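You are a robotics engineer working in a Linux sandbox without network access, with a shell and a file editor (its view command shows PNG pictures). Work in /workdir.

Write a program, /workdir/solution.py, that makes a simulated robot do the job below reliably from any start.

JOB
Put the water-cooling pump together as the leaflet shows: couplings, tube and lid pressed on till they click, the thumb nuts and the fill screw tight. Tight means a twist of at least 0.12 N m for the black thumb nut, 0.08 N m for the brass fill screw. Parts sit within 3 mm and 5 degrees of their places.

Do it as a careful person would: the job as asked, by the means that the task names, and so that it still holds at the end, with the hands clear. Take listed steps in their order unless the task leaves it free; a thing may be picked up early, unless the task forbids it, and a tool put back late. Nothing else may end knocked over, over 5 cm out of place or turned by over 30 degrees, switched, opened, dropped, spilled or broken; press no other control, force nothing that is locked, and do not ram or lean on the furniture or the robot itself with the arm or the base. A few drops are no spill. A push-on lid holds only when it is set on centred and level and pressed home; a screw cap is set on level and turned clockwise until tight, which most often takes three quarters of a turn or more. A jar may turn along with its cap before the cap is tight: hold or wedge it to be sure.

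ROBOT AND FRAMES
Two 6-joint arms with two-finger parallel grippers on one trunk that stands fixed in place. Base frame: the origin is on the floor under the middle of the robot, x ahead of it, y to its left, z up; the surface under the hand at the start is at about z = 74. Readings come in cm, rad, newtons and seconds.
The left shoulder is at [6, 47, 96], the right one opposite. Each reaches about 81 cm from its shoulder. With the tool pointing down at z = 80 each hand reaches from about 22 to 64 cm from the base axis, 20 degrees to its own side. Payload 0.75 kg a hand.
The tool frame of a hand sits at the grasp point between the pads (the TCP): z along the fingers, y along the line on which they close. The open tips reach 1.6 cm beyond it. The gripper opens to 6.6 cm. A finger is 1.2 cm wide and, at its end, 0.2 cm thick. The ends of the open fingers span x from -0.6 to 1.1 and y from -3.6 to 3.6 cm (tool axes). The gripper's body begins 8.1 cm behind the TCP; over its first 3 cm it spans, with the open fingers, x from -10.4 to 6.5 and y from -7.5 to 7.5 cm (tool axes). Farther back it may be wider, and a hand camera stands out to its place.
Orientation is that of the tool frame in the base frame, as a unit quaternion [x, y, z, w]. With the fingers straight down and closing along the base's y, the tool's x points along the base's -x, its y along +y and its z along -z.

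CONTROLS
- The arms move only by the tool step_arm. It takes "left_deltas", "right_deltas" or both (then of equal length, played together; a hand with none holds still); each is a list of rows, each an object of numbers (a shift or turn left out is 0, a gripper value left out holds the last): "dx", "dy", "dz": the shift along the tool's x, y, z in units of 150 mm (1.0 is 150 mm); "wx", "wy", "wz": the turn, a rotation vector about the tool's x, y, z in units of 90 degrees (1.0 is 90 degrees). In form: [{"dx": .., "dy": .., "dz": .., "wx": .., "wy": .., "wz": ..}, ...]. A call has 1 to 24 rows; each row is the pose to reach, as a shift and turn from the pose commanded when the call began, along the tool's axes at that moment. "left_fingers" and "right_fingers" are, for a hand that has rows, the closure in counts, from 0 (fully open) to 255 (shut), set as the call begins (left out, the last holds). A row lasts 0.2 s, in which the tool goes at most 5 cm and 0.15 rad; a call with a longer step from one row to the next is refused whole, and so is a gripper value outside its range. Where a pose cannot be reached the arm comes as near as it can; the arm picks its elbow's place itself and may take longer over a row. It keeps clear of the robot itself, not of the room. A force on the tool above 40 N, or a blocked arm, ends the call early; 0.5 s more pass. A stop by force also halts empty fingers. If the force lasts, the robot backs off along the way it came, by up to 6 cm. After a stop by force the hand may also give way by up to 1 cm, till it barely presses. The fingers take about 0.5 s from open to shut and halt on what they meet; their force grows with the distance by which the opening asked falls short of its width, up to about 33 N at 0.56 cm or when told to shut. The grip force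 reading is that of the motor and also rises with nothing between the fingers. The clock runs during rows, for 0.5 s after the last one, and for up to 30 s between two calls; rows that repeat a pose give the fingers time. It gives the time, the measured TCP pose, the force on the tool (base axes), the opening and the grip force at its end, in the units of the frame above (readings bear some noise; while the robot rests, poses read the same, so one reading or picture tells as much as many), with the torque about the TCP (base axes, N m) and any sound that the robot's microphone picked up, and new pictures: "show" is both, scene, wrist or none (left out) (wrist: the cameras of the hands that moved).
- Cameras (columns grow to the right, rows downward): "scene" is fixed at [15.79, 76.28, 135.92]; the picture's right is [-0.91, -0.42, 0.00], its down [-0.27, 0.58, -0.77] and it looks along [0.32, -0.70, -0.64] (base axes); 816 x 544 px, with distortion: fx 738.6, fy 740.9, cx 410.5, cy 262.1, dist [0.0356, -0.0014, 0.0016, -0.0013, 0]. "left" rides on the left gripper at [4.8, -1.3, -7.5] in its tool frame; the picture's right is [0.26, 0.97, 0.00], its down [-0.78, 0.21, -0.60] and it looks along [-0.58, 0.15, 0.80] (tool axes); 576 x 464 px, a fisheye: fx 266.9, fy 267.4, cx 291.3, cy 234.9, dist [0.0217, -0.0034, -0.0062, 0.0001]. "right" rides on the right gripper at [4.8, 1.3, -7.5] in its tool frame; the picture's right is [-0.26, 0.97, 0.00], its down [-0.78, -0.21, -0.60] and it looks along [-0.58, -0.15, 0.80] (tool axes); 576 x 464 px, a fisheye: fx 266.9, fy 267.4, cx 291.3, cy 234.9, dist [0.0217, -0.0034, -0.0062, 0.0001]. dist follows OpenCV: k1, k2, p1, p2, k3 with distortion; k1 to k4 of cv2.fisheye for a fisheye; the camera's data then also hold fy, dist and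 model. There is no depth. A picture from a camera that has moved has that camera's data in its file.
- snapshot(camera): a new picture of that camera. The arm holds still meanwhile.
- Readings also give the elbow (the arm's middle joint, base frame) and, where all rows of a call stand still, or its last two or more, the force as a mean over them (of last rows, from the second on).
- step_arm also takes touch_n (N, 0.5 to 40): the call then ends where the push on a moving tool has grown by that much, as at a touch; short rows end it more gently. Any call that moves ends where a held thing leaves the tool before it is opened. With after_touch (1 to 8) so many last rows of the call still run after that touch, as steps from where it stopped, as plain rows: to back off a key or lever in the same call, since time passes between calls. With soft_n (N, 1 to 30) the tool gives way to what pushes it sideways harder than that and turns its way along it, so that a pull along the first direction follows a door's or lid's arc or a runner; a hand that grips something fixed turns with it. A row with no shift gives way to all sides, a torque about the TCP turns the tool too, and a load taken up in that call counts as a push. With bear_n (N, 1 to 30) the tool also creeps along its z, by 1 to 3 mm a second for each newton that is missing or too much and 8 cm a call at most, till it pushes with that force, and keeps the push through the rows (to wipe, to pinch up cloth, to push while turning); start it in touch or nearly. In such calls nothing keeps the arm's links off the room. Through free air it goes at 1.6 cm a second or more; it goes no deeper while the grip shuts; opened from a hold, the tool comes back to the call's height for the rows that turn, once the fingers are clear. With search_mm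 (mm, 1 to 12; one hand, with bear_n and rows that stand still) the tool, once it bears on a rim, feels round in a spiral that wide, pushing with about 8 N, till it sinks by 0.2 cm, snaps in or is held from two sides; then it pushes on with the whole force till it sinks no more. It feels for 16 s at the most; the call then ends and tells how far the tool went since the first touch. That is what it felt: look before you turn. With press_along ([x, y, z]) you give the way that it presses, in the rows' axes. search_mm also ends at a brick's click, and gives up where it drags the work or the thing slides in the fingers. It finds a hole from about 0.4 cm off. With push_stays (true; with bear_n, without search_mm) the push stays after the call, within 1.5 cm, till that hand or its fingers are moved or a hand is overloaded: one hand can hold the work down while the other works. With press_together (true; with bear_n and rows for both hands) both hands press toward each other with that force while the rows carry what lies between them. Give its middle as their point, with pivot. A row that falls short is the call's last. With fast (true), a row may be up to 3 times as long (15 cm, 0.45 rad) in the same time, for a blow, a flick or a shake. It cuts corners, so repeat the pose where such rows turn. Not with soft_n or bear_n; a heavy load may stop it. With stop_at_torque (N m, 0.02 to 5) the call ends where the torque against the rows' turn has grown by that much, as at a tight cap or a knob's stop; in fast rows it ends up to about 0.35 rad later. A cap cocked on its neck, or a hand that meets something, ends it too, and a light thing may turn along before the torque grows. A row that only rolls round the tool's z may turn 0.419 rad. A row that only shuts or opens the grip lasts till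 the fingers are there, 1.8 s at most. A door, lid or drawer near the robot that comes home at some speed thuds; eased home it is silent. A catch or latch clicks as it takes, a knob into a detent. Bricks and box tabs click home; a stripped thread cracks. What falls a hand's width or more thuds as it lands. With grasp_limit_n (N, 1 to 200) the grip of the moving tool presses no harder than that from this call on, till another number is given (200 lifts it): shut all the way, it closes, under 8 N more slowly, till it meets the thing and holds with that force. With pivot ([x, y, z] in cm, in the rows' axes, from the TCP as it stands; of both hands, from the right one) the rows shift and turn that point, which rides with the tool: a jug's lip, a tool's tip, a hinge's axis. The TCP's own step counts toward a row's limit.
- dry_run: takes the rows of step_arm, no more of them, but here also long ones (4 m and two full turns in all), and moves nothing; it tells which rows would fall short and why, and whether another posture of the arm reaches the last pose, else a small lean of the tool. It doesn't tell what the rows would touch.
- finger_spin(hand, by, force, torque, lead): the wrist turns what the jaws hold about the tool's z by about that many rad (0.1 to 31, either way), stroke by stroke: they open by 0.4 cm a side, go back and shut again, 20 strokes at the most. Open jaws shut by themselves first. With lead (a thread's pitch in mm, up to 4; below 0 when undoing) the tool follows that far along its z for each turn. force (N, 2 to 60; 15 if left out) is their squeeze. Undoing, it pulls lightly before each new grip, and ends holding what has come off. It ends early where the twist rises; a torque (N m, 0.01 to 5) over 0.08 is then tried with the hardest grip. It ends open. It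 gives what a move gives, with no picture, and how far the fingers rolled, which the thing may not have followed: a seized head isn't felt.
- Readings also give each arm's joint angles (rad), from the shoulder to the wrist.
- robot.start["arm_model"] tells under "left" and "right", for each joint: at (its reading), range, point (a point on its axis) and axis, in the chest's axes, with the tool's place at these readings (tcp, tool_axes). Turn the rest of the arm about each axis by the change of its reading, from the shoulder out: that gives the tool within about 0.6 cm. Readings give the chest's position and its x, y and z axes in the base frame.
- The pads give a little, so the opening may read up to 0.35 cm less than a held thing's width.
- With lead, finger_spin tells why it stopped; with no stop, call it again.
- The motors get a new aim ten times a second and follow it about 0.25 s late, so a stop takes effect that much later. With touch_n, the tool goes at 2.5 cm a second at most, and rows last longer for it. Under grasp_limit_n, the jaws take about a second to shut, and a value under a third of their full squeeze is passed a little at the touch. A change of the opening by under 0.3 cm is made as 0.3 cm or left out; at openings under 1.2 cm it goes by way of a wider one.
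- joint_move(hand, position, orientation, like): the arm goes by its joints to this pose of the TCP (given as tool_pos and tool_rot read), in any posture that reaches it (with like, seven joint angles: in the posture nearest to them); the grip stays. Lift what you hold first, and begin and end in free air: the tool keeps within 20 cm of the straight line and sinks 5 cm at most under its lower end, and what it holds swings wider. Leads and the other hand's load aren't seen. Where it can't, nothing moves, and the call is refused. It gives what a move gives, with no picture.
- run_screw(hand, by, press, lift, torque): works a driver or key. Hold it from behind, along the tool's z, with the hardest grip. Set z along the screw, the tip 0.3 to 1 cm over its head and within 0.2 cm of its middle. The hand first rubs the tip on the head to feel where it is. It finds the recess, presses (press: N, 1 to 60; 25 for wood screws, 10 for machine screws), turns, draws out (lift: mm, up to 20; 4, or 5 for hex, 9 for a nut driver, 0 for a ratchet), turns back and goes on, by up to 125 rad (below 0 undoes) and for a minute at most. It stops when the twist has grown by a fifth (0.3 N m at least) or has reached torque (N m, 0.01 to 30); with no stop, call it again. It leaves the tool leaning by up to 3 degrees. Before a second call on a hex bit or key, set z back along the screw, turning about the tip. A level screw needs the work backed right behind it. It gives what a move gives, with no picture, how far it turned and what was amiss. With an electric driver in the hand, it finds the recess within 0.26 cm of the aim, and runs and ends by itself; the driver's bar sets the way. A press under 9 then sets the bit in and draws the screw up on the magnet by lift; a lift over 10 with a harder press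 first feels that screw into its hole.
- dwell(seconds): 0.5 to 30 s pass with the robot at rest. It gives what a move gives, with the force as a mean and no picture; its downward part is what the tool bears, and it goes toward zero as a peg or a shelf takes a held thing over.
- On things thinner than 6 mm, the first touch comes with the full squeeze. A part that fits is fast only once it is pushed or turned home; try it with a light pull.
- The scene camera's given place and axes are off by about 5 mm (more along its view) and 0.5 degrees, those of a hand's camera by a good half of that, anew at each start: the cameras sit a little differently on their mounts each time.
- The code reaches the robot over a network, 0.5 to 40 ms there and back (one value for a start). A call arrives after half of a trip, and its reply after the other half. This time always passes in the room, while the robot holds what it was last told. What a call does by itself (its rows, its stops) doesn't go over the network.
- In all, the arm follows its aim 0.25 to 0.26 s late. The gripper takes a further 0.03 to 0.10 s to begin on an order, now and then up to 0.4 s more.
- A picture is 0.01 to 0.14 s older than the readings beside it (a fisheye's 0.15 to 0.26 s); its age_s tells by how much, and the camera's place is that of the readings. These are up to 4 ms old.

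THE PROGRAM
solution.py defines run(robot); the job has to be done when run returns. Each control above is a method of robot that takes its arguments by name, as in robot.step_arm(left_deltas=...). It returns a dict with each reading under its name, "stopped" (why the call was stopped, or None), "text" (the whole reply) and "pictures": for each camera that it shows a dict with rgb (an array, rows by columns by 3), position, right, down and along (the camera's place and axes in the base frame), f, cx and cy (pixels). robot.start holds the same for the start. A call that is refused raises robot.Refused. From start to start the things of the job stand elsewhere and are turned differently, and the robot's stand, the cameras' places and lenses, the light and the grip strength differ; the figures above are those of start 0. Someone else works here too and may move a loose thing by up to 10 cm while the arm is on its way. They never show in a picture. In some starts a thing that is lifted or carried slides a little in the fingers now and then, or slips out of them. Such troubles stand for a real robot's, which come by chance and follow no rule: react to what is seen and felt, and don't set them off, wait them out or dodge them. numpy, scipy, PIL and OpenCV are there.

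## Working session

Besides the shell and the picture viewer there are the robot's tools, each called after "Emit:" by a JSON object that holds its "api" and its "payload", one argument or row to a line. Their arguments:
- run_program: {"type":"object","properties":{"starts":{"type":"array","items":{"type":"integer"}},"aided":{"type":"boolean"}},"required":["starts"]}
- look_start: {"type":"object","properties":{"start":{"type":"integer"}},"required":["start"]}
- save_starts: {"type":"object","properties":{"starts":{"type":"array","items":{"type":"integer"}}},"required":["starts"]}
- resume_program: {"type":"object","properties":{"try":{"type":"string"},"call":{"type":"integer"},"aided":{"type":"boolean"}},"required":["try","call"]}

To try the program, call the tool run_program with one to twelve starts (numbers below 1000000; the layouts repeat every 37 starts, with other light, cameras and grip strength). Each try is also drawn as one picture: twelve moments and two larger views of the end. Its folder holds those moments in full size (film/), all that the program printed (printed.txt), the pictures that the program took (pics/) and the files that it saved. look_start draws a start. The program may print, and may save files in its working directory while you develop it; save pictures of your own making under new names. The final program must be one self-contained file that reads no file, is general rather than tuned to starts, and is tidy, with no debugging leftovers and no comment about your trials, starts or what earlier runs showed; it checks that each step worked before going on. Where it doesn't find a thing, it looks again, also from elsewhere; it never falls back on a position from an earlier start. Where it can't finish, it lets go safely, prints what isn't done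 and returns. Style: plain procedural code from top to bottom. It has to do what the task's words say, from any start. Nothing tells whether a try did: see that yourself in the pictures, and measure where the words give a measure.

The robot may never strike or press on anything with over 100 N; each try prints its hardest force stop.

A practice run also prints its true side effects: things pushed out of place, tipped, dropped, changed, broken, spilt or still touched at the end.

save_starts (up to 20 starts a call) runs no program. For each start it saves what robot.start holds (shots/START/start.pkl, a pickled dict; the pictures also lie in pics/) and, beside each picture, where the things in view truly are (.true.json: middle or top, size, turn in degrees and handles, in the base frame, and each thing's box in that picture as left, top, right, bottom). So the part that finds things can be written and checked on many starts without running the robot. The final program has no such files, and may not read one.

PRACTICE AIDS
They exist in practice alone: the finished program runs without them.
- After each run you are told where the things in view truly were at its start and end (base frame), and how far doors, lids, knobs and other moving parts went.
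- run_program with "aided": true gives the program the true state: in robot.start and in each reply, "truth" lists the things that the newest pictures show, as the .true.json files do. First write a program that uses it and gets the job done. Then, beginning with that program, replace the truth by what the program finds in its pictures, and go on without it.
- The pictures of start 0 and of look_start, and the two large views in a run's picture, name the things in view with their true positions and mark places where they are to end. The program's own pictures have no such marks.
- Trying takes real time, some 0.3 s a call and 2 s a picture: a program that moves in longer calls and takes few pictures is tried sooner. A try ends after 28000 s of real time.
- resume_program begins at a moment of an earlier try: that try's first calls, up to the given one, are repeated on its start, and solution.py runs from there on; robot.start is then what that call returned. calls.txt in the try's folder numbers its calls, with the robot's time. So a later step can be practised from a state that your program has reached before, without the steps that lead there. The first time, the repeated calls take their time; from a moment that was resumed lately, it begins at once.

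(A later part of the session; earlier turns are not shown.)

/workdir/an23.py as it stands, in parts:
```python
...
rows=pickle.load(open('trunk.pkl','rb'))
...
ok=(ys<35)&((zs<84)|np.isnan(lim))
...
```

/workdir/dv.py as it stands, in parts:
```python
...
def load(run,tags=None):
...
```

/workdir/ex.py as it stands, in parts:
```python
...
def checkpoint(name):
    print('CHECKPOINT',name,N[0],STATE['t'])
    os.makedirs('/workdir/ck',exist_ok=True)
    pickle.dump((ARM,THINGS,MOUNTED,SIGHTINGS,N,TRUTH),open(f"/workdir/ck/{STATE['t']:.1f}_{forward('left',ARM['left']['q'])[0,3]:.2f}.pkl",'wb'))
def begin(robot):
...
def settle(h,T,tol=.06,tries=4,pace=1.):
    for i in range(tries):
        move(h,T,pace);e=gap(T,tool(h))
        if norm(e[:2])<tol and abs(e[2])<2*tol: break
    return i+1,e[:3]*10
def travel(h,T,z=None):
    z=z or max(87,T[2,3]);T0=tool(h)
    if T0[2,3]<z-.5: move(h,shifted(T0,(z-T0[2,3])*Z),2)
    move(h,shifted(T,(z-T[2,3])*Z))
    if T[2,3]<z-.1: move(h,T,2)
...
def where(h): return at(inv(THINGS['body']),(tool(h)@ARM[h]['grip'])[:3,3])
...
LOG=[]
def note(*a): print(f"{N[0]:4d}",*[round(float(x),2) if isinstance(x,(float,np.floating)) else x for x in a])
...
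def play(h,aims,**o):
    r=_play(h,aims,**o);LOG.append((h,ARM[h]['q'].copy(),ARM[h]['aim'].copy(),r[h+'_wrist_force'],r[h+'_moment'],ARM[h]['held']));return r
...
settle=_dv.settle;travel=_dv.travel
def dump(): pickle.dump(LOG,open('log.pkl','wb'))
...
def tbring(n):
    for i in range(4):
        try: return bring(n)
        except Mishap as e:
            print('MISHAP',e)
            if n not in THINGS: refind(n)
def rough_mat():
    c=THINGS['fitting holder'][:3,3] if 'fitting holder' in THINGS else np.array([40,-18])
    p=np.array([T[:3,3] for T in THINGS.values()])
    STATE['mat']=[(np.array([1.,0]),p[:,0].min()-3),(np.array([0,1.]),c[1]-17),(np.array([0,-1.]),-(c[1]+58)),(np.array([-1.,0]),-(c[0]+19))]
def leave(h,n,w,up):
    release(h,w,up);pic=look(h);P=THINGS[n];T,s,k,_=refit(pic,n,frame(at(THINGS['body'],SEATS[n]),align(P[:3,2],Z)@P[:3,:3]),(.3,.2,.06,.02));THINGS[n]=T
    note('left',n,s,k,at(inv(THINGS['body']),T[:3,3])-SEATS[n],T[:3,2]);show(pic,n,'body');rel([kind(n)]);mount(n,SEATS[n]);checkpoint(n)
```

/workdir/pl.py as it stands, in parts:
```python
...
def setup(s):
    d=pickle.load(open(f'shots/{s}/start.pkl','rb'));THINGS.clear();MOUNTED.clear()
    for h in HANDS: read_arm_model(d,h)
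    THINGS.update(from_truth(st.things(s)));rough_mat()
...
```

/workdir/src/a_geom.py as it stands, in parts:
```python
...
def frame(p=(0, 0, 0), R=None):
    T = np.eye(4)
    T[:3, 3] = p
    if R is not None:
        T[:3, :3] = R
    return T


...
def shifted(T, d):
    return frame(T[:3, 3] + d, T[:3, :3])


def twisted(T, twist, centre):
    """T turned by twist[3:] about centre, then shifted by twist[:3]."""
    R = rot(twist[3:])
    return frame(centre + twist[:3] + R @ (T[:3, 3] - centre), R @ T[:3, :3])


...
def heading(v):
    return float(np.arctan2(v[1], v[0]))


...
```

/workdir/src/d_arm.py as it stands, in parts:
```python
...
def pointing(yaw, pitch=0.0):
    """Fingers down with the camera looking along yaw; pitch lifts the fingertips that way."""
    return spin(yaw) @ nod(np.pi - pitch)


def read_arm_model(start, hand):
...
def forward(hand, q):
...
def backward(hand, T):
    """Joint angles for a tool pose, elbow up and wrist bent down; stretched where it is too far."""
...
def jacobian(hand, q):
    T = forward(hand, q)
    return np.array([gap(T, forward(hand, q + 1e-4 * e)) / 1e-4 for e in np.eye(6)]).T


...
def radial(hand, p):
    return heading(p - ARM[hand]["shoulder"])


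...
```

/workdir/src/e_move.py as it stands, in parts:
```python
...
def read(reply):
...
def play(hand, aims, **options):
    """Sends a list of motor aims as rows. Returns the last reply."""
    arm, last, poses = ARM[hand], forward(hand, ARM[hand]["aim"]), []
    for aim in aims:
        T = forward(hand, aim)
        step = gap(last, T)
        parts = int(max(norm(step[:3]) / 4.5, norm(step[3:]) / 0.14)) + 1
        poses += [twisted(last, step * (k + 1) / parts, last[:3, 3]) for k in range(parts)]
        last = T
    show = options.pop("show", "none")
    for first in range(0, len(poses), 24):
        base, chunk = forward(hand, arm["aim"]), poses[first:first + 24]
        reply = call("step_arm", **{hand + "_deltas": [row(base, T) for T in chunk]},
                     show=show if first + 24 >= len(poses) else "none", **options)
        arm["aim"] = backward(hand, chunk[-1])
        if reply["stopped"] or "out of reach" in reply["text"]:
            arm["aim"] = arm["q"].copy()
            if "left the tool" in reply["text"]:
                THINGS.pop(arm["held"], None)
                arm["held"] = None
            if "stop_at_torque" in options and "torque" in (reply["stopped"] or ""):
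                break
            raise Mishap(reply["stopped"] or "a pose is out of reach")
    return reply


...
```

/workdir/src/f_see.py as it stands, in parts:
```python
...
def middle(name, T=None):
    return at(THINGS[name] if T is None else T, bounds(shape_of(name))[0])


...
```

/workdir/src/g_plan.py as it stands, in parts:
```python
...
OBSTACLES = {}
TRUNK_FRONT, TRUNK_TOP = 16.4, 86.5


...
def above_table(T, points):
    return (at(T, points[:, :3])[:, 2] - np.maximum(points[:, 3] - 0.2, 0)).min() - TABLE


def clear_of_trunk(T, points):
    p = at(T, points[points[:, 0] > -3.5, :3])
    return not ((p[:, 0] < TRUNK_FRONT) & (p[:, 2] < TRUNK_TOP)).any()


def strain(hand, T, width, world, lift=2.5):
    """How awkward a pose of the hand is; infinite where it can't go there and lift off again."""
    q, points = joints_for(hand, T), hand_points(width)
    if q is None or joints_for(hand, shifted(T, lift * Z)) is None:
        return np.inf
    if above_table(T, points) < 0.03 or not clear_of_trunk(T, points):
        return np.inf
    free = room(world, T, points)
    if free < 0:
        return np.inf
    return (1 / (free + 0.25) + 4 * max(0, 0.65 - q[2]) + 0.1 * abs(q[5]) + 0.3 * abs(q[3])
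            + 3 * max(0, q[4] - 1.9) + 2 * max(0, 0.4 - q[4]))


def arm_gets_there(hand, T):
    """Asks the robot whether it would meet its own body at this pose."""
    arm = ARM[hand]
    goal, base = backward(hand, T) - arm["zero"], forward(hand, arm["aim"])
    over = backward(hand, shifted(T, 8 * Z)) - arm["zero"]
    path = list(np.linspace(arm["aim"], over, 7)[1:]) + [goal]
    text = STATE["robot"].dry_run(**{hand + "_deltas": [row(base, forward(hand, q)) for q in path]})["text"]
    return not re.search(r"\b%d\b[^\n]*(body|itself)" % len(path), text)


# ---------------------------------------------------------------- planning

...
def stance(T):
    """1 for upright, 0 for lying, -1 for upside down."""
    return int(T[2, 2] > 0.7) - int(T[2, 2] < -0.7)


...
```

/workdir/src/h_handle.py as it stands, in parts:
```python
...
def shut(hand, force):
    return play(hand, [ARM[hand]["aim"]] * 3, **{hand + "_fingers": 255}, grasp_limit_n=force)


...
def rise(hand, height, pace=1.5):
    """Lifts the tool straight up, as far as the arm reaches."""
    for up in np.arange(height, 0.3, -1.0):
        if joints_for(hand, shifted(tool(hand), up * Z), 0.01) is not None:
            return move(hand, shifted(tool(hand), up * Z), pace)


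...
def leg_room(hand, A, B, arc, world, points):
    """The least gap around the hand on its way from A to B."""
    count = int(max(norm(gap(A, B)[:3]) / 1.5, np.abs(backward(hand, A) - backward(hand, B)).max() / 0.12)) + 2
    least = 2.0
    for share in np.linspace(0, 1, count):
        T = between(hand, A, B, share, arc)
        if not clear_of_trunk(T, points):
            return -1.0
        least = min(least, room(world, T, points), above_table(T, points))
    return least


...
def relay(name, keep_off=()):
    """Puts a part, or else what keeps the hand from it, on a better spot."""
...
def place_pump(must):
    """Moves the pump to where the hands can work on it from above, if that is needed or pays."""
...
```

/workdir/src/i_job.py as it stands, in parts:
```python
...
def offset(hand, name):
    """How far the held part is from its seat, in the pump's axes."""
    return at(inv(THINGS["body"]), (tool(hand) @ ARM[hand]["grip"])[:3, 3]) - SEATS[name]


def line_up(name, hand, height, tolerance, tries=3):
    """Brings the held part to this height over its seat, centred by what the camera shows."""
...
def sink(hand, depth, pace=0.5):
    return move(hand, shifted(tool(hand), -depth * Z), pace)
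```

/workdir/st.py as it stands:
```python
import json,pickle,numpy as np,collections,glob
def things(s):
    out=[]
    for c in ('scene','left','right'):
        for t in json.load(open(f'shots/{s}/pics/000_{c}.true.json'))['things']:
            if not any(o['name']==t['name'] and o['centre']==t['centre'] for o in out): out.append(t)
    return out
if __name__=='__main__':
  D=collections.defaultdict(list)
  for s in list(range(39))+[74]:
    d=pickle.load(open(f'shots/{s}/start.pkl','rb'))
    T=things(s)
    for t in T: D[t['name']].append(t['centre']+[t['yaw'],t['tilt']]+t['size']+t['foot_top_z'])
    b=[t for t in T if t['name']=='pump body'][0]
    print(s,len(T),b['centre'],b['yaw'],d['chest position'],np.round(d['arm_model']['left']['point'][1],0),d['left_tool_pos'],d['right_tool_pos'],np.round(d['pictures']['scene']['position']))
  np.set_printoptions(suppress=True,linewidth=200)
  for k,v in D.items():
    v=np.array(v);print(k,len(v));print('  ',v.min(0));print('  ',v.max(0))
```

```bash
cd /workdir; cat >> an23.py <<'E'
# capsule/sphere model
def pred2(v):
    S=v[2:].reshape(-1,4);S=np.vstack([S,S*[1,-1,1,1]])
    k=np.linspace(0,1,6)[:,None,None];n=len(S)//2
    S=np.vstack([(S[:n]*k+S[n:]*(1-k)).reshape(-1,4)])
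    P=np.einsum('nij,kj->nki',Rs,S[:,:3]);h=np.maximum(P[...,2]+zs[:,None]-v[1],0)
    d=np.sqrt(np.maximum(S[:,3]**2-h**2,0))-8*np.maximum(h-np.abs(S[:,3]),0)
    return (v[0]-P[...,0]+d).max(1)
best=None;rng=np.random.default_rng(0)
for it in range(14):
    v0=np.array([17,83, 0,3,-1,1.5, 0,4.5,-5,2.5, 0,4.5,-9,3, 0,2,-13,3.5,0,0,-19,3.5])+rng.normal(size=22)*.8
    def res2(v):
        p=pred2(v);return np.r_[np.where(np.isnan(lim),np.maximum(p-ub,0),p-np.nan_to_num(lim))[ok],0.03*(v-v0)]
    r=least_squares(res2,v0,loss='soft_l1',f_scale=.3,diff_step=3e-3,max_nfev=80)
    if best is None or r.cost<best[0]: best=(r.cost,r.x,res2(r.x)[:ok.sum()])
c,v,e=best;print(c,v[:2],'\n',v[2:].reshape(-1,4));print(np.percentile(e,[0,1,5,50,95,99,100]))
for i,x in zip(np.flatnonzero(ok),e):
    if abs(x)>.8: print(rows[i][0],np.array(rows[i][1:3]),round(rows[i][3]/DEG),round(rows[i][4]/DEG),rows[i][5],round(x,1))
E
time python3 an23.py
```

```text
[16.58 83.51] [[  0.08  -0.03  -0.37   2.57]
 [ -3.15   2.96   6.74  -4.03]
 [ -3.47   2.74   7.69  -8.07]
 [ -4.43   2.83   7.47 -15.18]]
[-3.72 -3.15 -1.6   0.    0.78  1.35  1.8 ]
13.457263073912547 [16.7  82.68] 
 [[ -0.     3.28  -1.61  -2.74]
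 [ -0.02   3.39  -5.08   3.99]
 [  0.22   3.6   -9.     4.81]
 [ -1.99   1.14 -14.03   6.25]
 [ -0.23   0.07 -19.68   3.09]]
[-4.42 -1.49 -0.65  0.    0.58  0.92  1.12]
left [-7.88 78.  ] 88 0 23.0 1.1
left [-11.31  76.  ] -114 0 25.0 -0.9
left [13.06 76.  ] 0 20 26.0 -1.5
left [33.35 81.  ] -133 -38 29.0 -4.4
left [10.52 75.2 ] -13 20 26.4 -1.0
left [14.78 76.  ] 84 0 23.5 1.0
left [-11.2  75.2] -122 0 25.5 -1.3
right [-7.18 78.  ] 95 20 23.0 0.9
right [-23.72  76.  ] 97 0 23.6 0.9
right [-7.51 76.  ] 157 -38 33.0 -1.1
right [-15.41  76.  ] -83 0 23.6 0.9
right [ 4.24 76.  ] -125 20 24.7 -2.2
right [-21.15  76.  ] -130 20 23.4 -1.2
right [-7.2 78. ] 144 -38 31.6 -2.4
right [-6.15 75.2 ] 179 0 20.0 1.1
right [-26.32  76.  ] 15 20 26.4 -1.1
real	0m15.294s
user	0m15.074s
sys	0m0.424s
```

```bash
cd /workdir; cat pl.py; python3 - <<'E'
import re
s=open('src/g_plan.py').read()
s=s.replace("TRUNK_FRONT, TRUNK_TOP = 16.4, 86.5\n","""# The trunk's front and top (x, z), and the balls on the hand (centre, radius) that the robot keeps off it.
TRUNK = np.array([16.7, 83.7])
HAND_BALLS = np.array([(x, side * y, z, r) for side in (1, -1) for x, y, z, r in (
    (0, 3.3, -1.6, 2.8), (0, 3.4, -5, 4), (0, 3.6, -9, 4.8), (-2, 1.1, -14, 6.3), (0, 0, -20, 6))])
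""")
s=s.replace('''def clear_of_trunk(T, points):
    p = at(T, points[points[:, 0] > -3.5, :3])
    return not ((p[:, 0] < TRUNK_FRONT) & (p[:, 2] < TRUNK_TOP)).any()
''','''def clear_of_trunk(T, margin):
    beyond = np.maximum(at(T, HAND_BALLS[:, :3])[:, ::2] - TRUNK, 0)
    return (np.hypot(*beyond.T) > HAND_BALLS[:, 3] + margin).all()
''')
s=s.replace("if above_table(T, points) < 0.03 or not clear_of_trunk(T, points):","if above_table(T, points) < 0.03 or T[0, 3] < 40 and not clear_of_trunk(forward(hand, q), 1.2):")
a=s.index("def arm_gets_there");b=s.index("# ---------------------------------------------------------------- planning")
s=s[:a]+'''def arm_gets_there(hand, T):
    """Asks the robot whether it would meet its own body at this pose, or a little beyond it."""
    arm = ARM[hand]
    over, goal = (backward(hand, shifted(T, d)) - arm["zero"] for d in (8 * Z, -0.6 * X - 0.8 * Z))
    base, path = forward(hand, arm["aim"]), list(np.linspace(arm["aim"], over, 21)[1:]) + [goal]
    text = STATE["robot"].dry_run(**{hand + "_deltas": [row(base, forward(hand, q)) for q in path]})["text"]
    return not re.search(r"\\b%d\\b.*\\(row.*robot's body" % len(path), text)


'''+s[b:]
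open('src/g_plan.py','w').write(s)
s=open('src/h_handle.py').read()
s=s.replace("if not clear_of_trunk(T, points):","if not clear_of_trunk(T, 0.3):")
open('src/h_handle.py','w').write(s)
E
time python3 pl.py 'range(37)' | tail -60
```

```text
from ex import *
import st,sys,dv
def rough_mat():
    c=THINGS['fitting holder'][:3,3] if 'fitting holder' in THINGS else np.array([40,-18])
    p=np.array([T[:3,3] for T in THINGS.values()])
    STATE['mat']=[(np.array([1.,0]),p[:,0].min()-3),(np.array([0,1.]),c[1]-17),(np.array([0,-1.]),-(c[1]+58)),(np.array([-1.,0]),-(c[0]+22))]
def setup(s):
    d=pickle.load(open(f'shots/{s}/start.pkl','rb'));THINGS.clear();MOUNTED.clear()
    for h in HANDS: read_arm_model(d,h)
    THINGS.update(from_truth(st.things(s)));rough_mat()
O=[]
def fake():
    dv.arm_gets_there=lambda h,T:True
    dv.note=lambda *a:None
    def take(n,plan): ARM[plan['hand']]['held']=n;STATE['plan']=plan
    def set_down(h,P):
        n=ARM[h]['held'];O.append((n[:3] if n!=STATE['cur'] else '')+'.'+h[0]+('^' if stance(P)>stance(THINGS[n]) else '')+('~' if STATE['plan']['skew'] else ''));THINGS[n]=P;ARM[h]['held']=None
    def slide_pump(plan): O.append(f" {THINGS['body'][:2,3].round()}->{plan['place'][:2,3]}{plan['hand'][0]}{plan['pitch']} {gap(THINGS['body'],plan['place'])[5]/DEG:.0f}deg");THINGS['body']=plan['place']
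    dv.take,dv.set_down,dv.slide_pump=take,set_down,slide_pump
def sim(s,setup=setup):
    setup(s);t0=time.time();O.clear();STATE['cur']='';O.append(f"L{s} ")
    try: dv.place_pump(False)
    except Mishap as e: O.append(str(e))
    O.append(f" c{pump_cost(THINGS['body']):.1f} [{time.time()-t0:.0f}s]")
    for n in SEATS if pump_cost(THINGS['body'])<np.inf else ():
        O.append(' '+n[0]);STATE['cur']=n
        if n not in THINGS: O.append('?');continue
        try: h=dv.bring(n);O.append(h[0].upper());ARM[h]['held']=None;mount(n,SEATS[n])
        except Mishap as e: O.append('FAIL');THINGS.pop(n)
    print(''.join(O),f'{time.time()-t0:.0f}s',flush=True)
if __name__=='__main__':
    fake()
    for s in eval(sys.argv[1]): sim(s)
L0  [40.  5.]->[33.  6.]l0 0deg c4.3 [1s] iL rL tL n.rL n.lL nL nL c.r^L c.r.r^L s.rL t.r.r^L l.lL s.rL 2s
L1  c2.6 [0s] iL rL tL nL nL nL nL c.r^L c.r^L s.lL t.r~.l^L l.rL sL 1s
L2 tub.l^scr.l [39.  3.]->[33.  4.]l0 -90deg c1.6 [2s] iL rL tL nL nR n.rL nL c.l^L cFAIL sR tL lR sL 3s
L3  [37. -5.]->[31. -4.]r0 -68deg c3.8 [1s] iL rL tFAIL nR nR nR nR c.r^R c.r~.r^R sR t.r^R lR sR 1s
L4 imp.rnut.rtub.l [45. -6.]->[33. -4.]r0 45deg c2.5 [3s] iR rL tL nR nR nR nR c.r^R c.r^R sR t.l^R lR s.lR 4s
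L5  [52. 10.]->[41.  6.]l0 45deg c4.2 [1s] iL rL tL nL nL nR n.rL c.r.r^L c.r.l^L sL t.r^L l.rL s.rL 2s
L6  [53. 18.]->[51. 24.]l0 0deg c5.5 [1s] iL rL tL n.rL n.rL n.rL n.rL c.r^L c.r.r^L s.rL t.l.r^L l.rL s.rL 2s
L7  c4.9 [0s] iL rL tL n.rL n.rL n.rL nL c.r^L c.l.l^L sL t.r.l^L l.rL s.rL 1s
L8 tub.r [47.  1.]->[33. -4.]l0 22deg c2.2 [1s] iR rL tL nR nR nR nFAIL c.r.r^R c.r.r^R sR t.r^R lR sR 2s
L9  c4.7 [0s] iL rL tL n.lL n.lL n.rL n.lL c.l.l^L c.r.r^L s.rL t.l.l^L l.lL sL 2s
L10  [48.  9.]->[45. 16.]l0 22deg c4.9 [1s] i.rL rL tL n.rL nL n.rL nL c.l.l^L c.l.l^L s.rL t.r.r^L l.rL s.rL 2s
L11  [46.  5.]->[43. 14.]l0 0deg c5.0 [1s] iL rL tL n.rL n.rL n.rL n.rL c.r.r^L c.r.r^L s.lL t.r^L lL s.rL 2s
L12 scr.l [47. 10.]->[41. 12.]l0 68deg c4.9 [2s] iL rL tL n.rL n.rL n.rL n.rL c.l^L c.r^L s.rL t.r^L l.rL sL 3s
L13 tub.l [48. 13.]->[45. 22.]l0 0deg c4.0 [3s] i.lL rL tL n.lL nL n.rL nL c.l.l^L c.r~.r^L sL t.l^L l.rL s.lL 4s
L14 cou.l^scr.r [49. -3.]->[35. -2.]r0 -22deg c2.1 [2s] iL rL tL nR nR nR nR cL c.r^R sR t.r.r^R lR sR 2s
L15 str.rscr.r [49. -2.]->[ 43. -12.]r0 -45deg c7.1 [1s] i.lR r.l.rR t.lR n.rR nR nR nR c.r.r^R c.r^R sR t.r~.r^R lR sR 2s
L16 cou.rtub.l [50. -0.]->[33. -4.]r15 23deg c2.0 [2s] iL rL tL nR nR nR nR c.r^R c.r^R sR t.l^R lR sR 2s
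L17 tub.r [30. -9.]->[33. -4.]r0 0deg c2.6 [1s] iL rL tL nR nR nR nR c.r^R c.r.r^R sR t.r^R lR sR 2s
L18  c6.1 [0s] iR r.lR t.lR n.rR nR nR nR c.r.r^R c.r.r^R sR t.r^R lR sR 1s
L19  [39. -3.]->[37. -4.]r0 45deg c5.9 [1s] iR rL tL nR nR nR nR c.r^R c.r^R s.rR t.r.r^R l.rR sR 1s
L20  c3.9 [0s] iL rL tL n.lL nL n.rL nL c.l^L c.r.l^L s.rL tFAIL l.rL sL 1s
L21  c3.0 [0s] iL rL tFAIL nL nL nFAIL n.rL c.r^L c.r^L sL t.r^L l.rL s.rL 1s
L22 cou.l [46.  1.]->[33.  0.]l0 -23deg c2.4 [1s] iR rL tL nR nR nR nR c.l^L c.r.r^R sR t.r.r^R lR sR 2s
L23 nut.lnut.r [50. -7.]->[33. -4.]r0 22deg c2.5 [2s] iR rL tL nL nR nR nL c.r^R c.l^R sR t.r^R lR sR 3s
L24  c4.7 [0s] i.lL rL tL n.rL n.rL n.rL n.rL c.l.l^L c.l.l^L sL t.r.r^L l.rL sL 1s
L25 scr.l [52.  4.]->[39.  8.]r15 23deg c4.1 [1s] iL rL tL n.rL nR n.rL nR c.r.r^L cFAIL s.rL t.l.l^L l.rL sL 2s
L26 nut.rtub.r^ [46. -2.]->[33. -4.]r0 0deg c2.6 [1s] iL rL tL nR n.rR n.lR nR c.r.r^R c.l.l^R sR tR l.rR sR 2s
L27 imp.rnut.r [43. -3.]->[33. -4.]r0 45deg c2.0 [4s] iR rL tL nR nR nR nR c.r.r^R c.l.l^R sR t.r^R lR sR 4s
L28  [55. 13.]->[47. 22.]l0 22deg c5.1 [2s] iL rL tL n.rL n.rL n.lL n.rL c.r.r^L c.r.r^L s.rL t.r.l^L l.rL s.rL 3s
L29  c5.3 [0s] i.lL rL tL nL n.rL n.rL n.rL c.r^L c.r.l^L s.rL t.l^L l.rL s.rL 1s
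L30  [38. -7.]->[29. -4.]r0 0deg c3.3 [1s] i.lL rL tL n.rR nR nR n.rR c.r^R c.r.r^R s.lL t.r.r^R lR sR 2s
L31 nut.l [54.  0.]->[47. 18.]l15 -22deg c5.0 [3s] iL rL tL nL n.rL n.rL n.lL c.l^L c.r.r^L s.rL t.r^L l.rL s.rL 4s
L32 cou.rscr.l [46.  5.]->[35.  0.]l0 0deg c3.9 [2s] iL rL tL n.rR n.rL nR n.rL c.l.l^R c.r^R sR t.l^L lL sL 3s
L33 imp.lcou.l^ [50.  1.]->[45. 14.]l15 0deg c6.1 [2s] iL rL tL nL n.lL n.rL nL cL c.r^L s.rL t.r^L l.rL s.rL 3s
L34  [45.  8.]->[39. 12.]l0 0deg c4.3 [1s] iL rL tL n.rL nL n.rL nL c.r^L c.r^L s.lL t.r^L l.rL s.rL 2s
L35  [45. 10.]->[45. 14.]l0 -22deg c3.7 [2s] iL rL tL nL nL n.rL n.rL c.l.l^L c.l.l^L sL t.r~.r^L l.rL sL 3s
L36  [54. 26.]->[51. 26.]l0 0deg c3.0 [1s] iL rL tL n.rL nL nL nL c.l^L c.l.l^L sL t.l.l^L l.rL sL 2s
real	1m21.796s
user	1m21.878s
sys	0m0.080s
```

```bash
cd /workdir; cat > an24.py <<'E'
from pl import *
for s in range(37):
    setup(s)
    print(s,[(n,T[:2,3].round(1).tolist(),round(heading(T[:3,2 if not stance(T) else 0])/DEG)) for n,T in THINGS.items() if (middle(n)[0]<24.5 or middle(n)[0]>59) and n in SEATS])
E
python3 an24.py; python3 -c "
import pickle;d=pickle.load(open('/workdir/shots/0/start.pkl','rb'));print(d['arm_model']['left']['range'])"
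```

```text
0 [('coupling 2', [21.2, -26.7], 29)]
1 [('tube', [60.3, -3.5], 53), ('lid', [59.5, -12.0], -35)]
2 [('impeller', [22.3, 27.4], 52), ('nut 1', [24.0, -1.1], 118), ('nut 3', [19.7, -9.6], -157), ('coupling 2', [23.3, 6.0], -120), ('tube', [20.4, 9.2], 37)]
3 [('coupling 2', [58.5, -12.0], -44)]
4 [('coupling 1', [62.2, -30.8], -102), ('screw', [60.6, 5.9], 93)]
5 [('coupling 2', [58.8, -1.0], 45)]
6 []
7 [('nut 2', [24.0, -20.9], -111)]
8 [('nut 4', [23.3, -7.9], 179)]
9 []
10 [('tube', [59.3, -19.7], 11)]
11 [('nut 4', [59.1, -34.6], -116), ('tube', [65.6, -26.4], -177)]
12 []
13 [('impeller', [62.4, 14.4], 41), ('nut 1', [65.9, 6.9], -27), ('screw', [59.1, 1.2], 178)]
14 [('tube', [26.5, -27.9], -122)]
15 [('nut 1', [64.3, -28.7], 153), ('nut 2', [59.6, -35.2], 51), ('tube', [62.2, -23.7], 118)]
16 [('strainer', [23.9, -0.7], -19), ('nut 3', [24.0, -31.5], -145)]
17 [('nut 3', [24.2, -18.7], -118), ('coupling 2', [59.4, -40.0], 9)]
18 [('impeller', [23.2, 4.2], 28), ('ring', [22.5, 23.4], -94), ('nut 1', [19.8, -36.5], -116), ('nut 4', [24.0, -22.1], -122), ('coupling 1', [24.0, -26.7], -132)]
19 [('top', [60.2, 13.8], -7), ('tube', [58.4, -21.8], -31)]
20 [('impeller', [24.2, 15.3], 40), ('tube', [22.1, -17.7], -91), ('lid', [61.3, -11.2], 85), ('screw', [23.3, -3.7], -47)]
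21 [('ring', [22.1, 24.3], -77), ('top', [24.2, 4.3], -89), ('nut 2', [24.1, 32.4], 86), ('nut 3', [18.9, -9.4], -95), ('nut 4', [20.9, -17.1], -139)]
22 [('screw', [24.4, -28.0], 119)]
23 [('strainer', [61.0, -24.5], 107)]
24 []
25 [('coupling 2', [64.7, -5.9], -57)]
26 []
27 []
28 [('nut 3', [61.6, 1.4], -87)]
29 [('screw', [63.0, -23.9], -80)]
30 [('impeller', [60.1, 12.8], -70), ('nut 4', [23.9, -43.8], 149)]
31 [('screw', [61.3, -26.5], 16)]
32 [('nut 2', [62.5, -15.0], 168)]
33 [('top', [63.4, 25.5], -37), ('strainer', [61.9, -18.3], 133), ('nut 3', [63.6, -32.2], -49)]
34 [('strainer', [60.8, 7.6], 173), ('nut 1', [61.1, -6.0], 30)]
35 [('nut 1', [24.4, -6.2], -28), ('nut 4', [59.4, -11.1], -48), ('coupling 1', [24.9, 6.0], 150)]
36 []
[[-3.05433, 3.05433], [-1.81514, 1.22173], [0.0, 0.0], [0.03491, 3.10669], [-3.05433, 3.05433], [-1.8326, 2.19911], [-3.05433, 3.05433]]
```

```bash
cd /workdir; grep -n "reach" runs/024_start7/printed.txt | head; ls runs | tail -5; grep -rn "out of reach" runs/*/calls.txt | head -5; tail -3 runs/024_start7/calls.txt | cut -c1-600
```

```text
6:   > 39 step_arm ["right hand out of reach, approached as far as the arm can: row 1 (row 1: the arm would meet the robot's body; short by 0.5 cm and "]
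34:    raise Mishap(reply["stopped"] or "a pose is out of reach")
35:dv.Mishap: a pose is out of reach
021_start7
022_start7
023_start7
024_start7
025_start7
39 91.2 s step_arm
40 92.4 s step_arm
41 93.1 s step_arm
```

```bash
cd /workdir; python3 - <<'E'
s=open('src/g_plan.py').read()
s=s.replace('''def clear_of_trunk(T, margin):
    beyond = np.maximum(at(T, HAND_BALLS[:, :3])[:, ::2] - TRUNK, 0)
    return (np.hypot(*beyond.T) > HAND_BALLS[:, 3] + margin).all()
''','''def from_trunk(T):
    beyond = np.maximum(at(T, HAND_BALLS[:, :3])[:, ::2] - TRUNK, 0)
    return (np.hypot(*beyond.T) - HAND_BALLS[:, 3]).min()
''')
s=s.replace('''    if above_table(T, points) < 0.03 or T[0, 3] < 40 and not clear_of_trunk(forward(hand, q), 1.2):
        return np.inf
''','''    trunk = from_trunk(forward(hand, q)) if T[0, 3] < 40 else 9
    if above_table(T, points) < 0.03 or trunk < 0.1:
        return np.inf
''')
s=s.replace("+ 3 * max(0, q[4] - 1.9) + 2 * max(0, 0.4 - q[4]))","+ 3 * max(0, q[4] - 1.9) + 2 * max(0, 0.4 - q[4]) + 1.5 * max(0, 1.8 - trunk))")
s=s.replace("(8 * Z, -0.6 * X - 0.8 * Z)","(8 * Z, -0.2 * X - 0.2 * Z)").replace(", or a little beyond it","")
open('src/g_plan.py','w').write(s)
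s=open('src/h_handle.py').read()
s=s.replace("if not clear_of_trunk(T, 0.3):","if from_trunk(T) < -0.6:")
open('src/h_handle.py','w').write(s)
s=open('src/e_move.py').read()
s=s.replace('''        if reply["stopped"] or "out of reach" in reply["text"]:
''','''        short = re.search(r"short by ([\\d.]+) cm", reply["text"])
        if short and float(short[1]) < 1.5 and not reply["stopped"]:
            arm["aim"] = arm["q"] - SAG
        elif short or reply["stopped"]:
''')
open('src/e_move.py','w').write(s)
E
cat > solution.py <<'E'
import sys,re; sys.path.insert(0,'/workdir')
from ex import *
def run(robot):
    begin(robot);rough_mat()
    try:
        place_pump(True)
        checkpoint('pump')
        n='impeller';h=tbring(n);line_up(n,h,2.2,.1);sink(h,offset(h,n)[2]-.12);note('at',offset(h,n));leave(h,n,4.4,4)
        n='ring';h=tbring(n);line_up(n,h,1.1,.06,4);leave(h,n,.9,4)
        n='top';h=tbring(n);line_up(n,h,3.1,.09);sink(h,offset(h,n)[2]+.4);note('at',offset(h,n));leave(h,n,6.6,6)
    finally: dump()
E
time python3 pl.py '[2,8,20,21]'
```

```text
L2 tub.l^scr.l [39.  3.]->[33.  4.]l0 -90deg c1.6 [3s] iL rL tL nL nR n.rL nL c.l^L c.l~.l^L sR tL lR sL 3s
L8 tub.r [47.  1.]->[33. -4.]l0 22deg c2.2 [1s] iR rL tL nR nR nR nR c.r.r^R c.r.r^R sR t.r^R lR sR 2s
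L20  c3.9 [0s] iL rL tL n.lL nL n.rL nL c.l^L c.r.l^L s.rL tFAIL l.rL sL 1s
L21  c3.0 [0s] iL rL tFAIL nL nL n.rL n.rL c.r^L c.r^L sL t.r^L l.rL s.rL 1s
real	0m7.930s
user	0m8.095s
sys	0m0.036s
```

Emit:
{"api": "resume_program", "payload": {
  "try": "023_start7",
  "call": 31,
  "aided": true
}}

```text
start 7: the program ran to its end; ended at 290 s after 148 calls; force stops 0; side effects: none; picture: runs/026_start7/film.png
truly, at the start (base frame, cm): pump body middle [38.3, 10.3, 77.4], turned 89.0 degrees; orange impeller middle [49.9, 17.0, 75.1], turned -111.0 degrees; red seal ring middle [30.0, 24.7, 75.5], turned -101.0 degrees; white pump top middle [46.2, 29.2, 75.6], turned -127.0 degrees; blue strainer middle [37.2, -2.6, 76.8], turned -43.0 degrees; black thumb nut middle [44.6, -4.9, 74.7], turned -29.0 degrees; black thumb nut middle [24.0, -20.9, 74.7], turned -111.0 degrees; black thumb nut middle [28.2, -22.2, 74.7], turned -148.0 degrees; black thumb nut middle [25.1, 5.6, 74.7], turned 46.0 degrees; chrome hose coupling middle [46.4, -10.1, 74.9], turned -79.0 degrees; chrome hose coupling middle [49.8, 9.0, 74.9], turned 176.0 degrees; clear reservoir tube middle [25.2, -12.3, 76.3], turned 167.0 degrees; black reservoir lid middle [28.3, -28.5, 75.0], turned -119.0 degrees; brass fill screw middle [44.5, -17.4, 75.0], turned -13.0 degrees; fitting holder middle [36.6, -18.0, 74.7], turned -90.0 degrees; seal holder middle [30.0, 24.7, 74.9], turned -101.0 degrees
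truly, at the end (base frame, cm): pump body middle [29.4, 7.1, 77.4], turned 89.0 degrees; white pump top middle [29.4, 7.2, 79.6], turned 89.0 degrees; blue strainer middle [37.2, -2.6, 76.8], turned -43.0 degrees; black thumb nut middle [44.6, -4.9, 74.7], turned -29.0 degrees; black thumb nut middle [24.0, -20.9, 74.7], turned -111.0 degrees; black thumb nut middle [28.2, -22.2, 74.7], turned -148.0 degrees; black thumb nut middle [47.5, -29.8, 74.7], turned 60.0 degrees; chrome hose coupling middle [46.4, -10.1, 74.9], turned -79.0 degrees; chrome hose coupling middle [49.8, 9.0, 74.9], turned 176.0 degrees; clear reservoir tube middle [25.2, -12.3, 76.3], turned 167.0 degrees; black reservoir lid middle [28.3, -28.5, 75.0], turned -119.0 degrees; brass fill screw middle [44.5, -17.4, 75.0], turned -13.0 degrees; seal holder middle [30.0, 24.7, 74.9], turned -101.0 degrees; fitting holder middle [36.6, -18.0, 74.7], turned -90.0 degrees; key switch middle [34.7, -46.9, 75.5], turned -90.0 degrees; key switch middle [34.7, -50.5, 75.5], turned -90.0 degrees
   0.  ] 3.3
  87 down impeller [ 0.12 -0.    0.13 -0.   -0.    0.  ]
  93 check impeller 1.0 150 [-0.07  0.06  0.04 -0.   -0.   -0.  ]
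  93 bring impeller left [41.28 13.81 77.39]
  95 check impeller 0.97 109 [-0.02 -0.06  0.   -0.   -0.   -0.  ]
  99 took impeller 0.1 3.28
 101 grip impeller 0.98 123 [ 0.12  0.04 -0.02 -0.   -0.01 -0.  ] 3.28
 105 grip impeller 0.98 119 [-0.02  0.01 -0.01 -0.   -0.   -0.  ] 3.25
 105 pump 0.9 488 [ 0.04 -0.04 -0.01  0.   -0.    0.  ]
 108 grip impeller 0.95 120 [ 0.01 -0.   -0.01  0.    0.    0.  ] 3.25
 108 pump 0.9 466 [-0.01 -0.14 -0.02 -0.   -0.    0.  ]
 108 lined [ 0.12 -0.01  2.25]
 111 grip impeller 0.93 120 [ 0.01  0.   -0.    0.    0.    0.  ] 3.25
 111 pump 0.89 456 [-0.05  0.09 -0.    0.    0.    0.  ]
 111 lined [-0.11 -0.02  2.15]
 115 grip impeller 0.95 120 [-0. -0.  0.  0. -0.  0.] 3.25
 115 pump 0.89 464 [ 0.02 -0.02  0.02 -0.    0.    0.  ]
 115 lined [ 0.13 -0.03  2.16]
 116 at [ 0.12 -0.03  0.05]
 120 left impeller 0.97 104 [-0.03 -0.01  0.14] [0.   0.02 1.  ]
   truth orange impeller [-1.8  -0.03] [2.8 5.1] tilt 0 size [3.4, 3.4, 2.3] dyaw -83.0 body [29.4, 7.1, 77.4] 89.0
CHECKPOINT impeller 120 215.0
 120 bring ring left [29.13 22.6  77.01]
 125 check ring 1.0 258 [-0.45  0.17 -0.01  0.   -0.    0.  ]
 129 took ring 0.04 0.36
 131 grip ring 0.88 126 [ 0.07  0.04 -0.12 -0.01  0.   -0.01] 0.39
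 136 grip ring 0.88 126 [-0.01  0.02  0.02 -0.   -0.01  0.  ] 0.39
 136 pump 0.87 341 [-0.01  0.01  0.01 -0.    0.   -0.  ]
 140 grip ring 0.88 126 [ 0. -0. -0. -0.  0. -0.] 0.39
 140 pump 0.86 336 [ 0.    0.02  0.01  0.    0.   -0.  ]
 140 lined [0.04 0.01 1.05]
 144 left ring 0.93 147 [-0.08 -0.04  0.02] [0. 0. 1.]
   truth red seal ring [-1.8  -0.03] [4.  4.4] tilt 0 size [4.9, 4.8, 0.4] dyaw -71.0 body [29.4, 7.1, 77.4] 89.0
CHECKPOINT ring 144 253.4
 144 bring top left [46.07 29.82 76.1 ]
 148 check top 0.9 342 [-0.11  0.03  0.18 -0.   -0.   -0.  ]
 152 took top 0.07 5.56
 154 grip top 0.75 417 [-0.02  0.02 -0.01  0.   -0.   -0.  ] 5.56
 159 grip top 0.76 417 [-0.01 -0.01 -0.01  0.    0.   -0.  ] 5.56
 159 pump 1.0 46 [-0.02  0.    0.   -0.    0.   -0.01]
 163 grip top 0.74 417 [ 0.  0.  0.  0. -0.  0.] 5.56
 163 pump 1.0 51 [ 0.11  0.05 -0.    0.   -0.    0.01]
 163 lined [-0.07 -0.01  3.11]
 164 at [-0.15  0.05 -0.18]
 168 left top 0.81 311 [-0.08  0.05 -0.04] [0. 0. 1.]
   truth white pump top [0.1 0. ] [4.  7.2] tilt 0 size [14.0, 5.6, 3.2] dyaw 0.0 body [29.4, 7.1, 77.4] 89.0
CHECKPOINT top 168 289.7
```

```bash
cd /workdir; head -30 runs/026_start7/printed.txt | cut -c1-200; tail -3 runs/026_start7/calls.txt; grep -c dry runs/026_start7/calls.txt; cat sh.py
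```

```text
/workdir/ck/76.3_27.80.pkl
  31 pump left 0 [29.  6. 74.] ['nut 4'] 5.08
  31 relay nut 4 right [25.24  5.64 75.85] 0 0 [ 47. -30.  74.]
  34 check nut 4 0.82 61 [-0.28  0.24  0.04  0.    0.   -0.11]
  40 took nut 4 0.06 1.51
  42 grip nut 4 0.94 37 [ 0.15 -0.04 -0.17 -0.01  0.08  0.  ] 1.51
  46 grip nut 4 0.9 37 [ 0.03  0.03 -0.15  0.   -0.08  0.  ] 1.51
  48 down nut 4 [-0.14  0.22 -0.03  0.    0.01 -0.  ]
  55 check nut 4 0.87 61 [ 0.04 -0.01 -0.02 -0.   -0.   -0.05]
  55 pump left 0 [29.  6. 74.] [] 4.28
  60 check body 0.94 628 [ 0.05  0.06  0.07 -0.    0.   -0.  ]
  63 took body 0.12 5.59
  65 slid [ 0.14  0.65 -0.75  0.02  0.   -0.  ] [-0.2  3.  -3.4]
  69 check body 0.93 608 [-0.03  0.51  0.07  0.    0.   -0.  ]
CHECKPOINT pump 69 147.4
  69 bring impeller left [49.92 17.1  77.35]
  72 check impeller 0.01 111 [ 0.02  0.01  0.   -0.    0.    0.  ]
MISHAP the impeller is not where it was
REFOUND impeller [55.9 13.6 74. ]
  72 relay impeller left [55.8  13.66 77.39] 20 0 [41. 14. 74.]
  74 check impeller 0.94 150 [-0.15  0.31  0.03 -0.   -0.   -0.06]
  80 took impeller 0.21 3.3
  82 grip impeller 0.86 144 [ 0.13  0.05 -0.14 -0.   -0.01  0.01] 3.3
  85 grip impeller 0.9 147 [ 0.01 -0.   -0.03  0.    0.    0.  ] 3.3
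  87 down impeller [ 0.12 -0.    0.13 -0.   -0.    0.  ]
  93 check impeller 1.0 150 [-0.07  0.06  0.04 -0.   -0.   -0.  ]
  93 bring impeller left [41.28 13.81 77.39]
  95 check impeller 0.97 109 [-0.02 -0.06  0.   -0.   -0.   -0.  ]
  99 took impeller 0.1 3.28
 101 grip impeller 0.98 123 [ 0.12  0.04 -0.02 -0.   -0.01 -0.  ] 3.28
177 287.4 s step_arm
178 289.7 s step_arm
179 289.8 s snapshot
11
import sys,glob,cv2,numpy as np
fs=sorted(glob.glob(f'runs/{sys.argv[1]}/k*.jpg'));idx=eval(sys.argv[2]) if len(sys.argv)>2 else range(len(fs))
ims=[cv2.imread(fs[i]) for i in idx];n=3
while len(ims)%n: ims.append(ims[0]*0)
cv2.imwrite('v/a.png',np.vstack([np.hstack(ims[i:i+n]) for i in range(0,len(ims),n)]))
```

View /workdir/runs/026_start7/film.png

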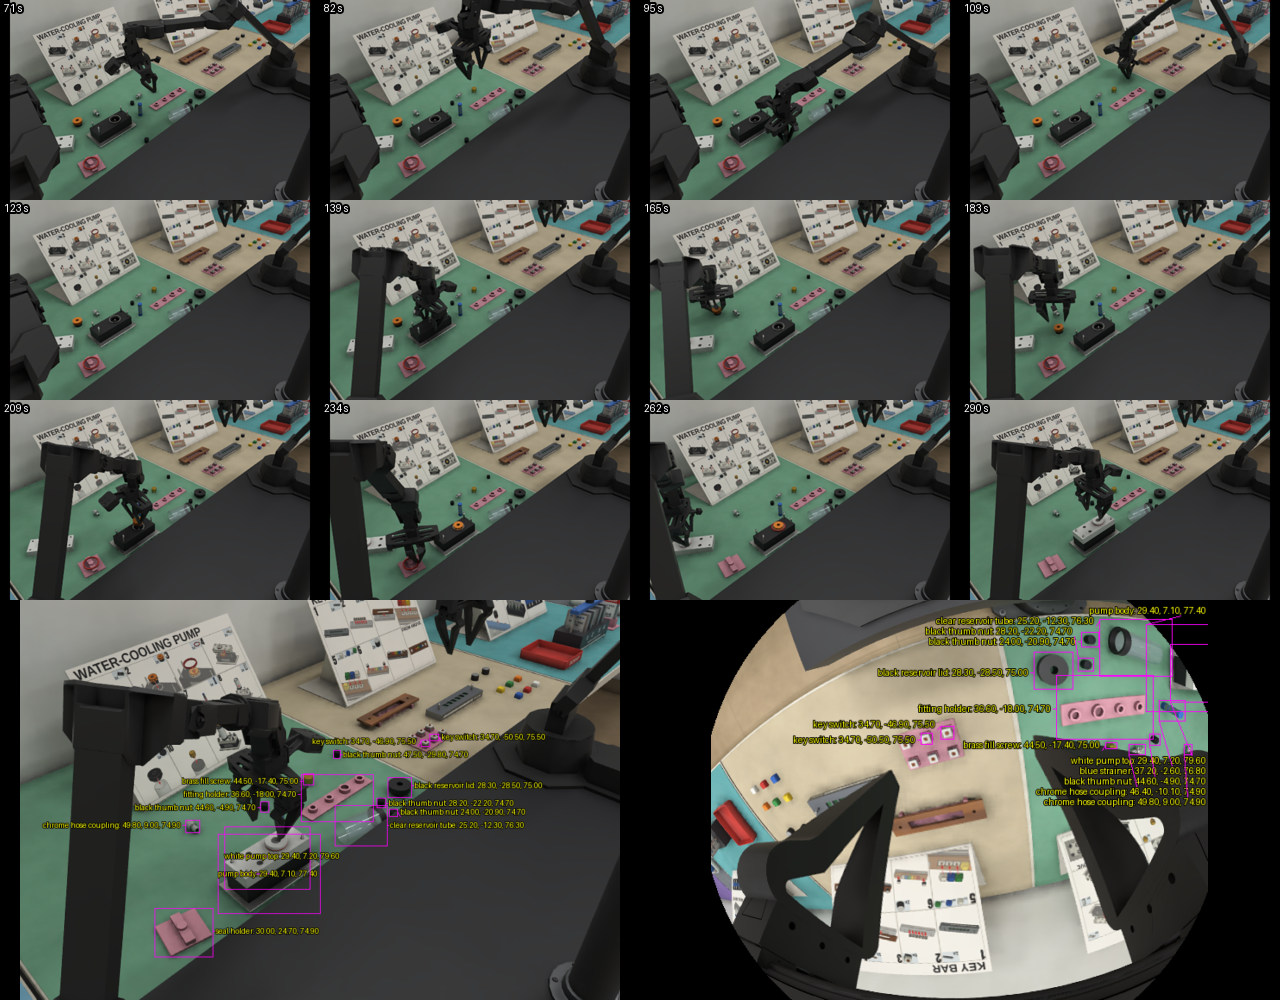

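```bash
cd /workdir
cat > an25.py <<'E'
from ex import *
d=pickle.load(open('shots/7/start.pkl','rb'))
for h in HANDS: read_arm_model(d,h)
L=pickle.load(open(sys.argv[1],'rb'))
for hh in HANDS:
    E=[];Tq=[]
    for h,q,aim,F,M,held in L:
        if h!=hh: continue
        J=jacobian(h,q);J[:3]/=100
        Tq.append(J.T@np.r_[F,M]);E.append(q-aim)
    E,Tq=np.array(E),np.array(Tq)
    if len(E)<5: continue
    for j in range(6):
        c=np.polyfit(E[:,j],Tq[:,j],1);print(hh,j,c,'res',np.std(Tq[:,j]-np.polyval(c,E[:,j])).round(2),'e',E[:,j].std().round(4),'tau',Tq[:,j].std().round(2))
E
python3 an25.py runs/026_start7/log.pkl
```

```text
left 0 [90.    0.01] res 0.26 e 0.0017 tau 0.3
left 1 [15.92  0.47] res 0.74 e 0.0043 tau 0.74
left 2 [50.3   0.48] res 1.44 e 0.004 tau 1.45
left 3 [ 6.61 -0.  ] res 0.11 e 0.0058 tau 0.12
left 4 [78.46 -0.28] res 0.69 e 0.0045 tau 0.77
left 5 [-1.06 -0.01] res 0.06 e 0.0046 tau 0.06
right 0 [-53.27  -0.01] res 0.24 e 0.0015 tau 0.26
right 1 [-68.26   0.76] res 1.0 e 0.0069 tau 1.1
right 2 [168.44   0.67] res 2.12 e 0.0062 tau 2.36
right 3 [-2.11  0.01] res 0.11 e 0.0056 tau 0.11
right 4 [75.71 -0.33] res 1.69 e 0.006 tau 1.75
right 5 [0.26 0.  ] res 0.05 e 0.0035 tau 0.05
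```

```bash
cd /workdir; cat >> ex.py <<'E'
_agt=_dv.arm_gets_there
def arm_gets_there(h,T): N[0]+=1;return _agt(h,T)
_dv.arm_gets_there=arm_gets_there
def resume(robot,n):
    begin(robot);N[0]=n;rough_mat()
E
cat > solution.py <<'E'
import sys,re; sys.path.insert(0,'/workdir')
from ex import *
def run(robot):
    resume(robot,179);h='left';a=ARM[h]
    try:
        B=THINGS['body'];T=frame(at(B,(4.8,0,6.24+1.6)),pointing(radial(h,B[:3,3])))
        shut(h,30);travel(h,shifted(T,2*Z));settle(h,shifted(T,.1*Z));LOG.clear()
        q0=a['q'].copy();T0=forward(h,q0);r=way(q0[0]);t=np.cross(Z,r)
        for d,x,y,wx,wy in [(.5,0,0,0,0),(1,0,0,0,0),(1.5,0,0,0,0),(2,0,0,0,0),(2.5,0,0,0,0),(2,.5,0,0,0),(2,-.5,0,0,0),(2,0,.5,0,0),(2,0,-.5,0,0),(2,0,0,.02,0),(2,0,0,-.02,0),(2,0,0,0,.02),(2,0,0,0,-.02),(1,0,0,0,0),(0,0,0,0,0)]:
            U=twisted(T0,np.r_[-d*Z+x*r+y*t,wx*r+wy*t],T0[:3,3]);q=backward(h,U)-SAG
            rr=play(h,[q]*5);g=gap(T0,forward(h,a['q']));M=np.array([r,t,Z])
            note(d,x,y,wx,wy,'moved',M@g[:3],M@g[3:]/DEG,'F',M@a['force'],'M',M@rr['left_moment'],'e',(a['q']-a['aim'])*1000)
        dump();rise(h,3)
        n='coupling 2';relay(n);checkpoint('up');
    finally: pass
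E
```

```text
(no output)
```

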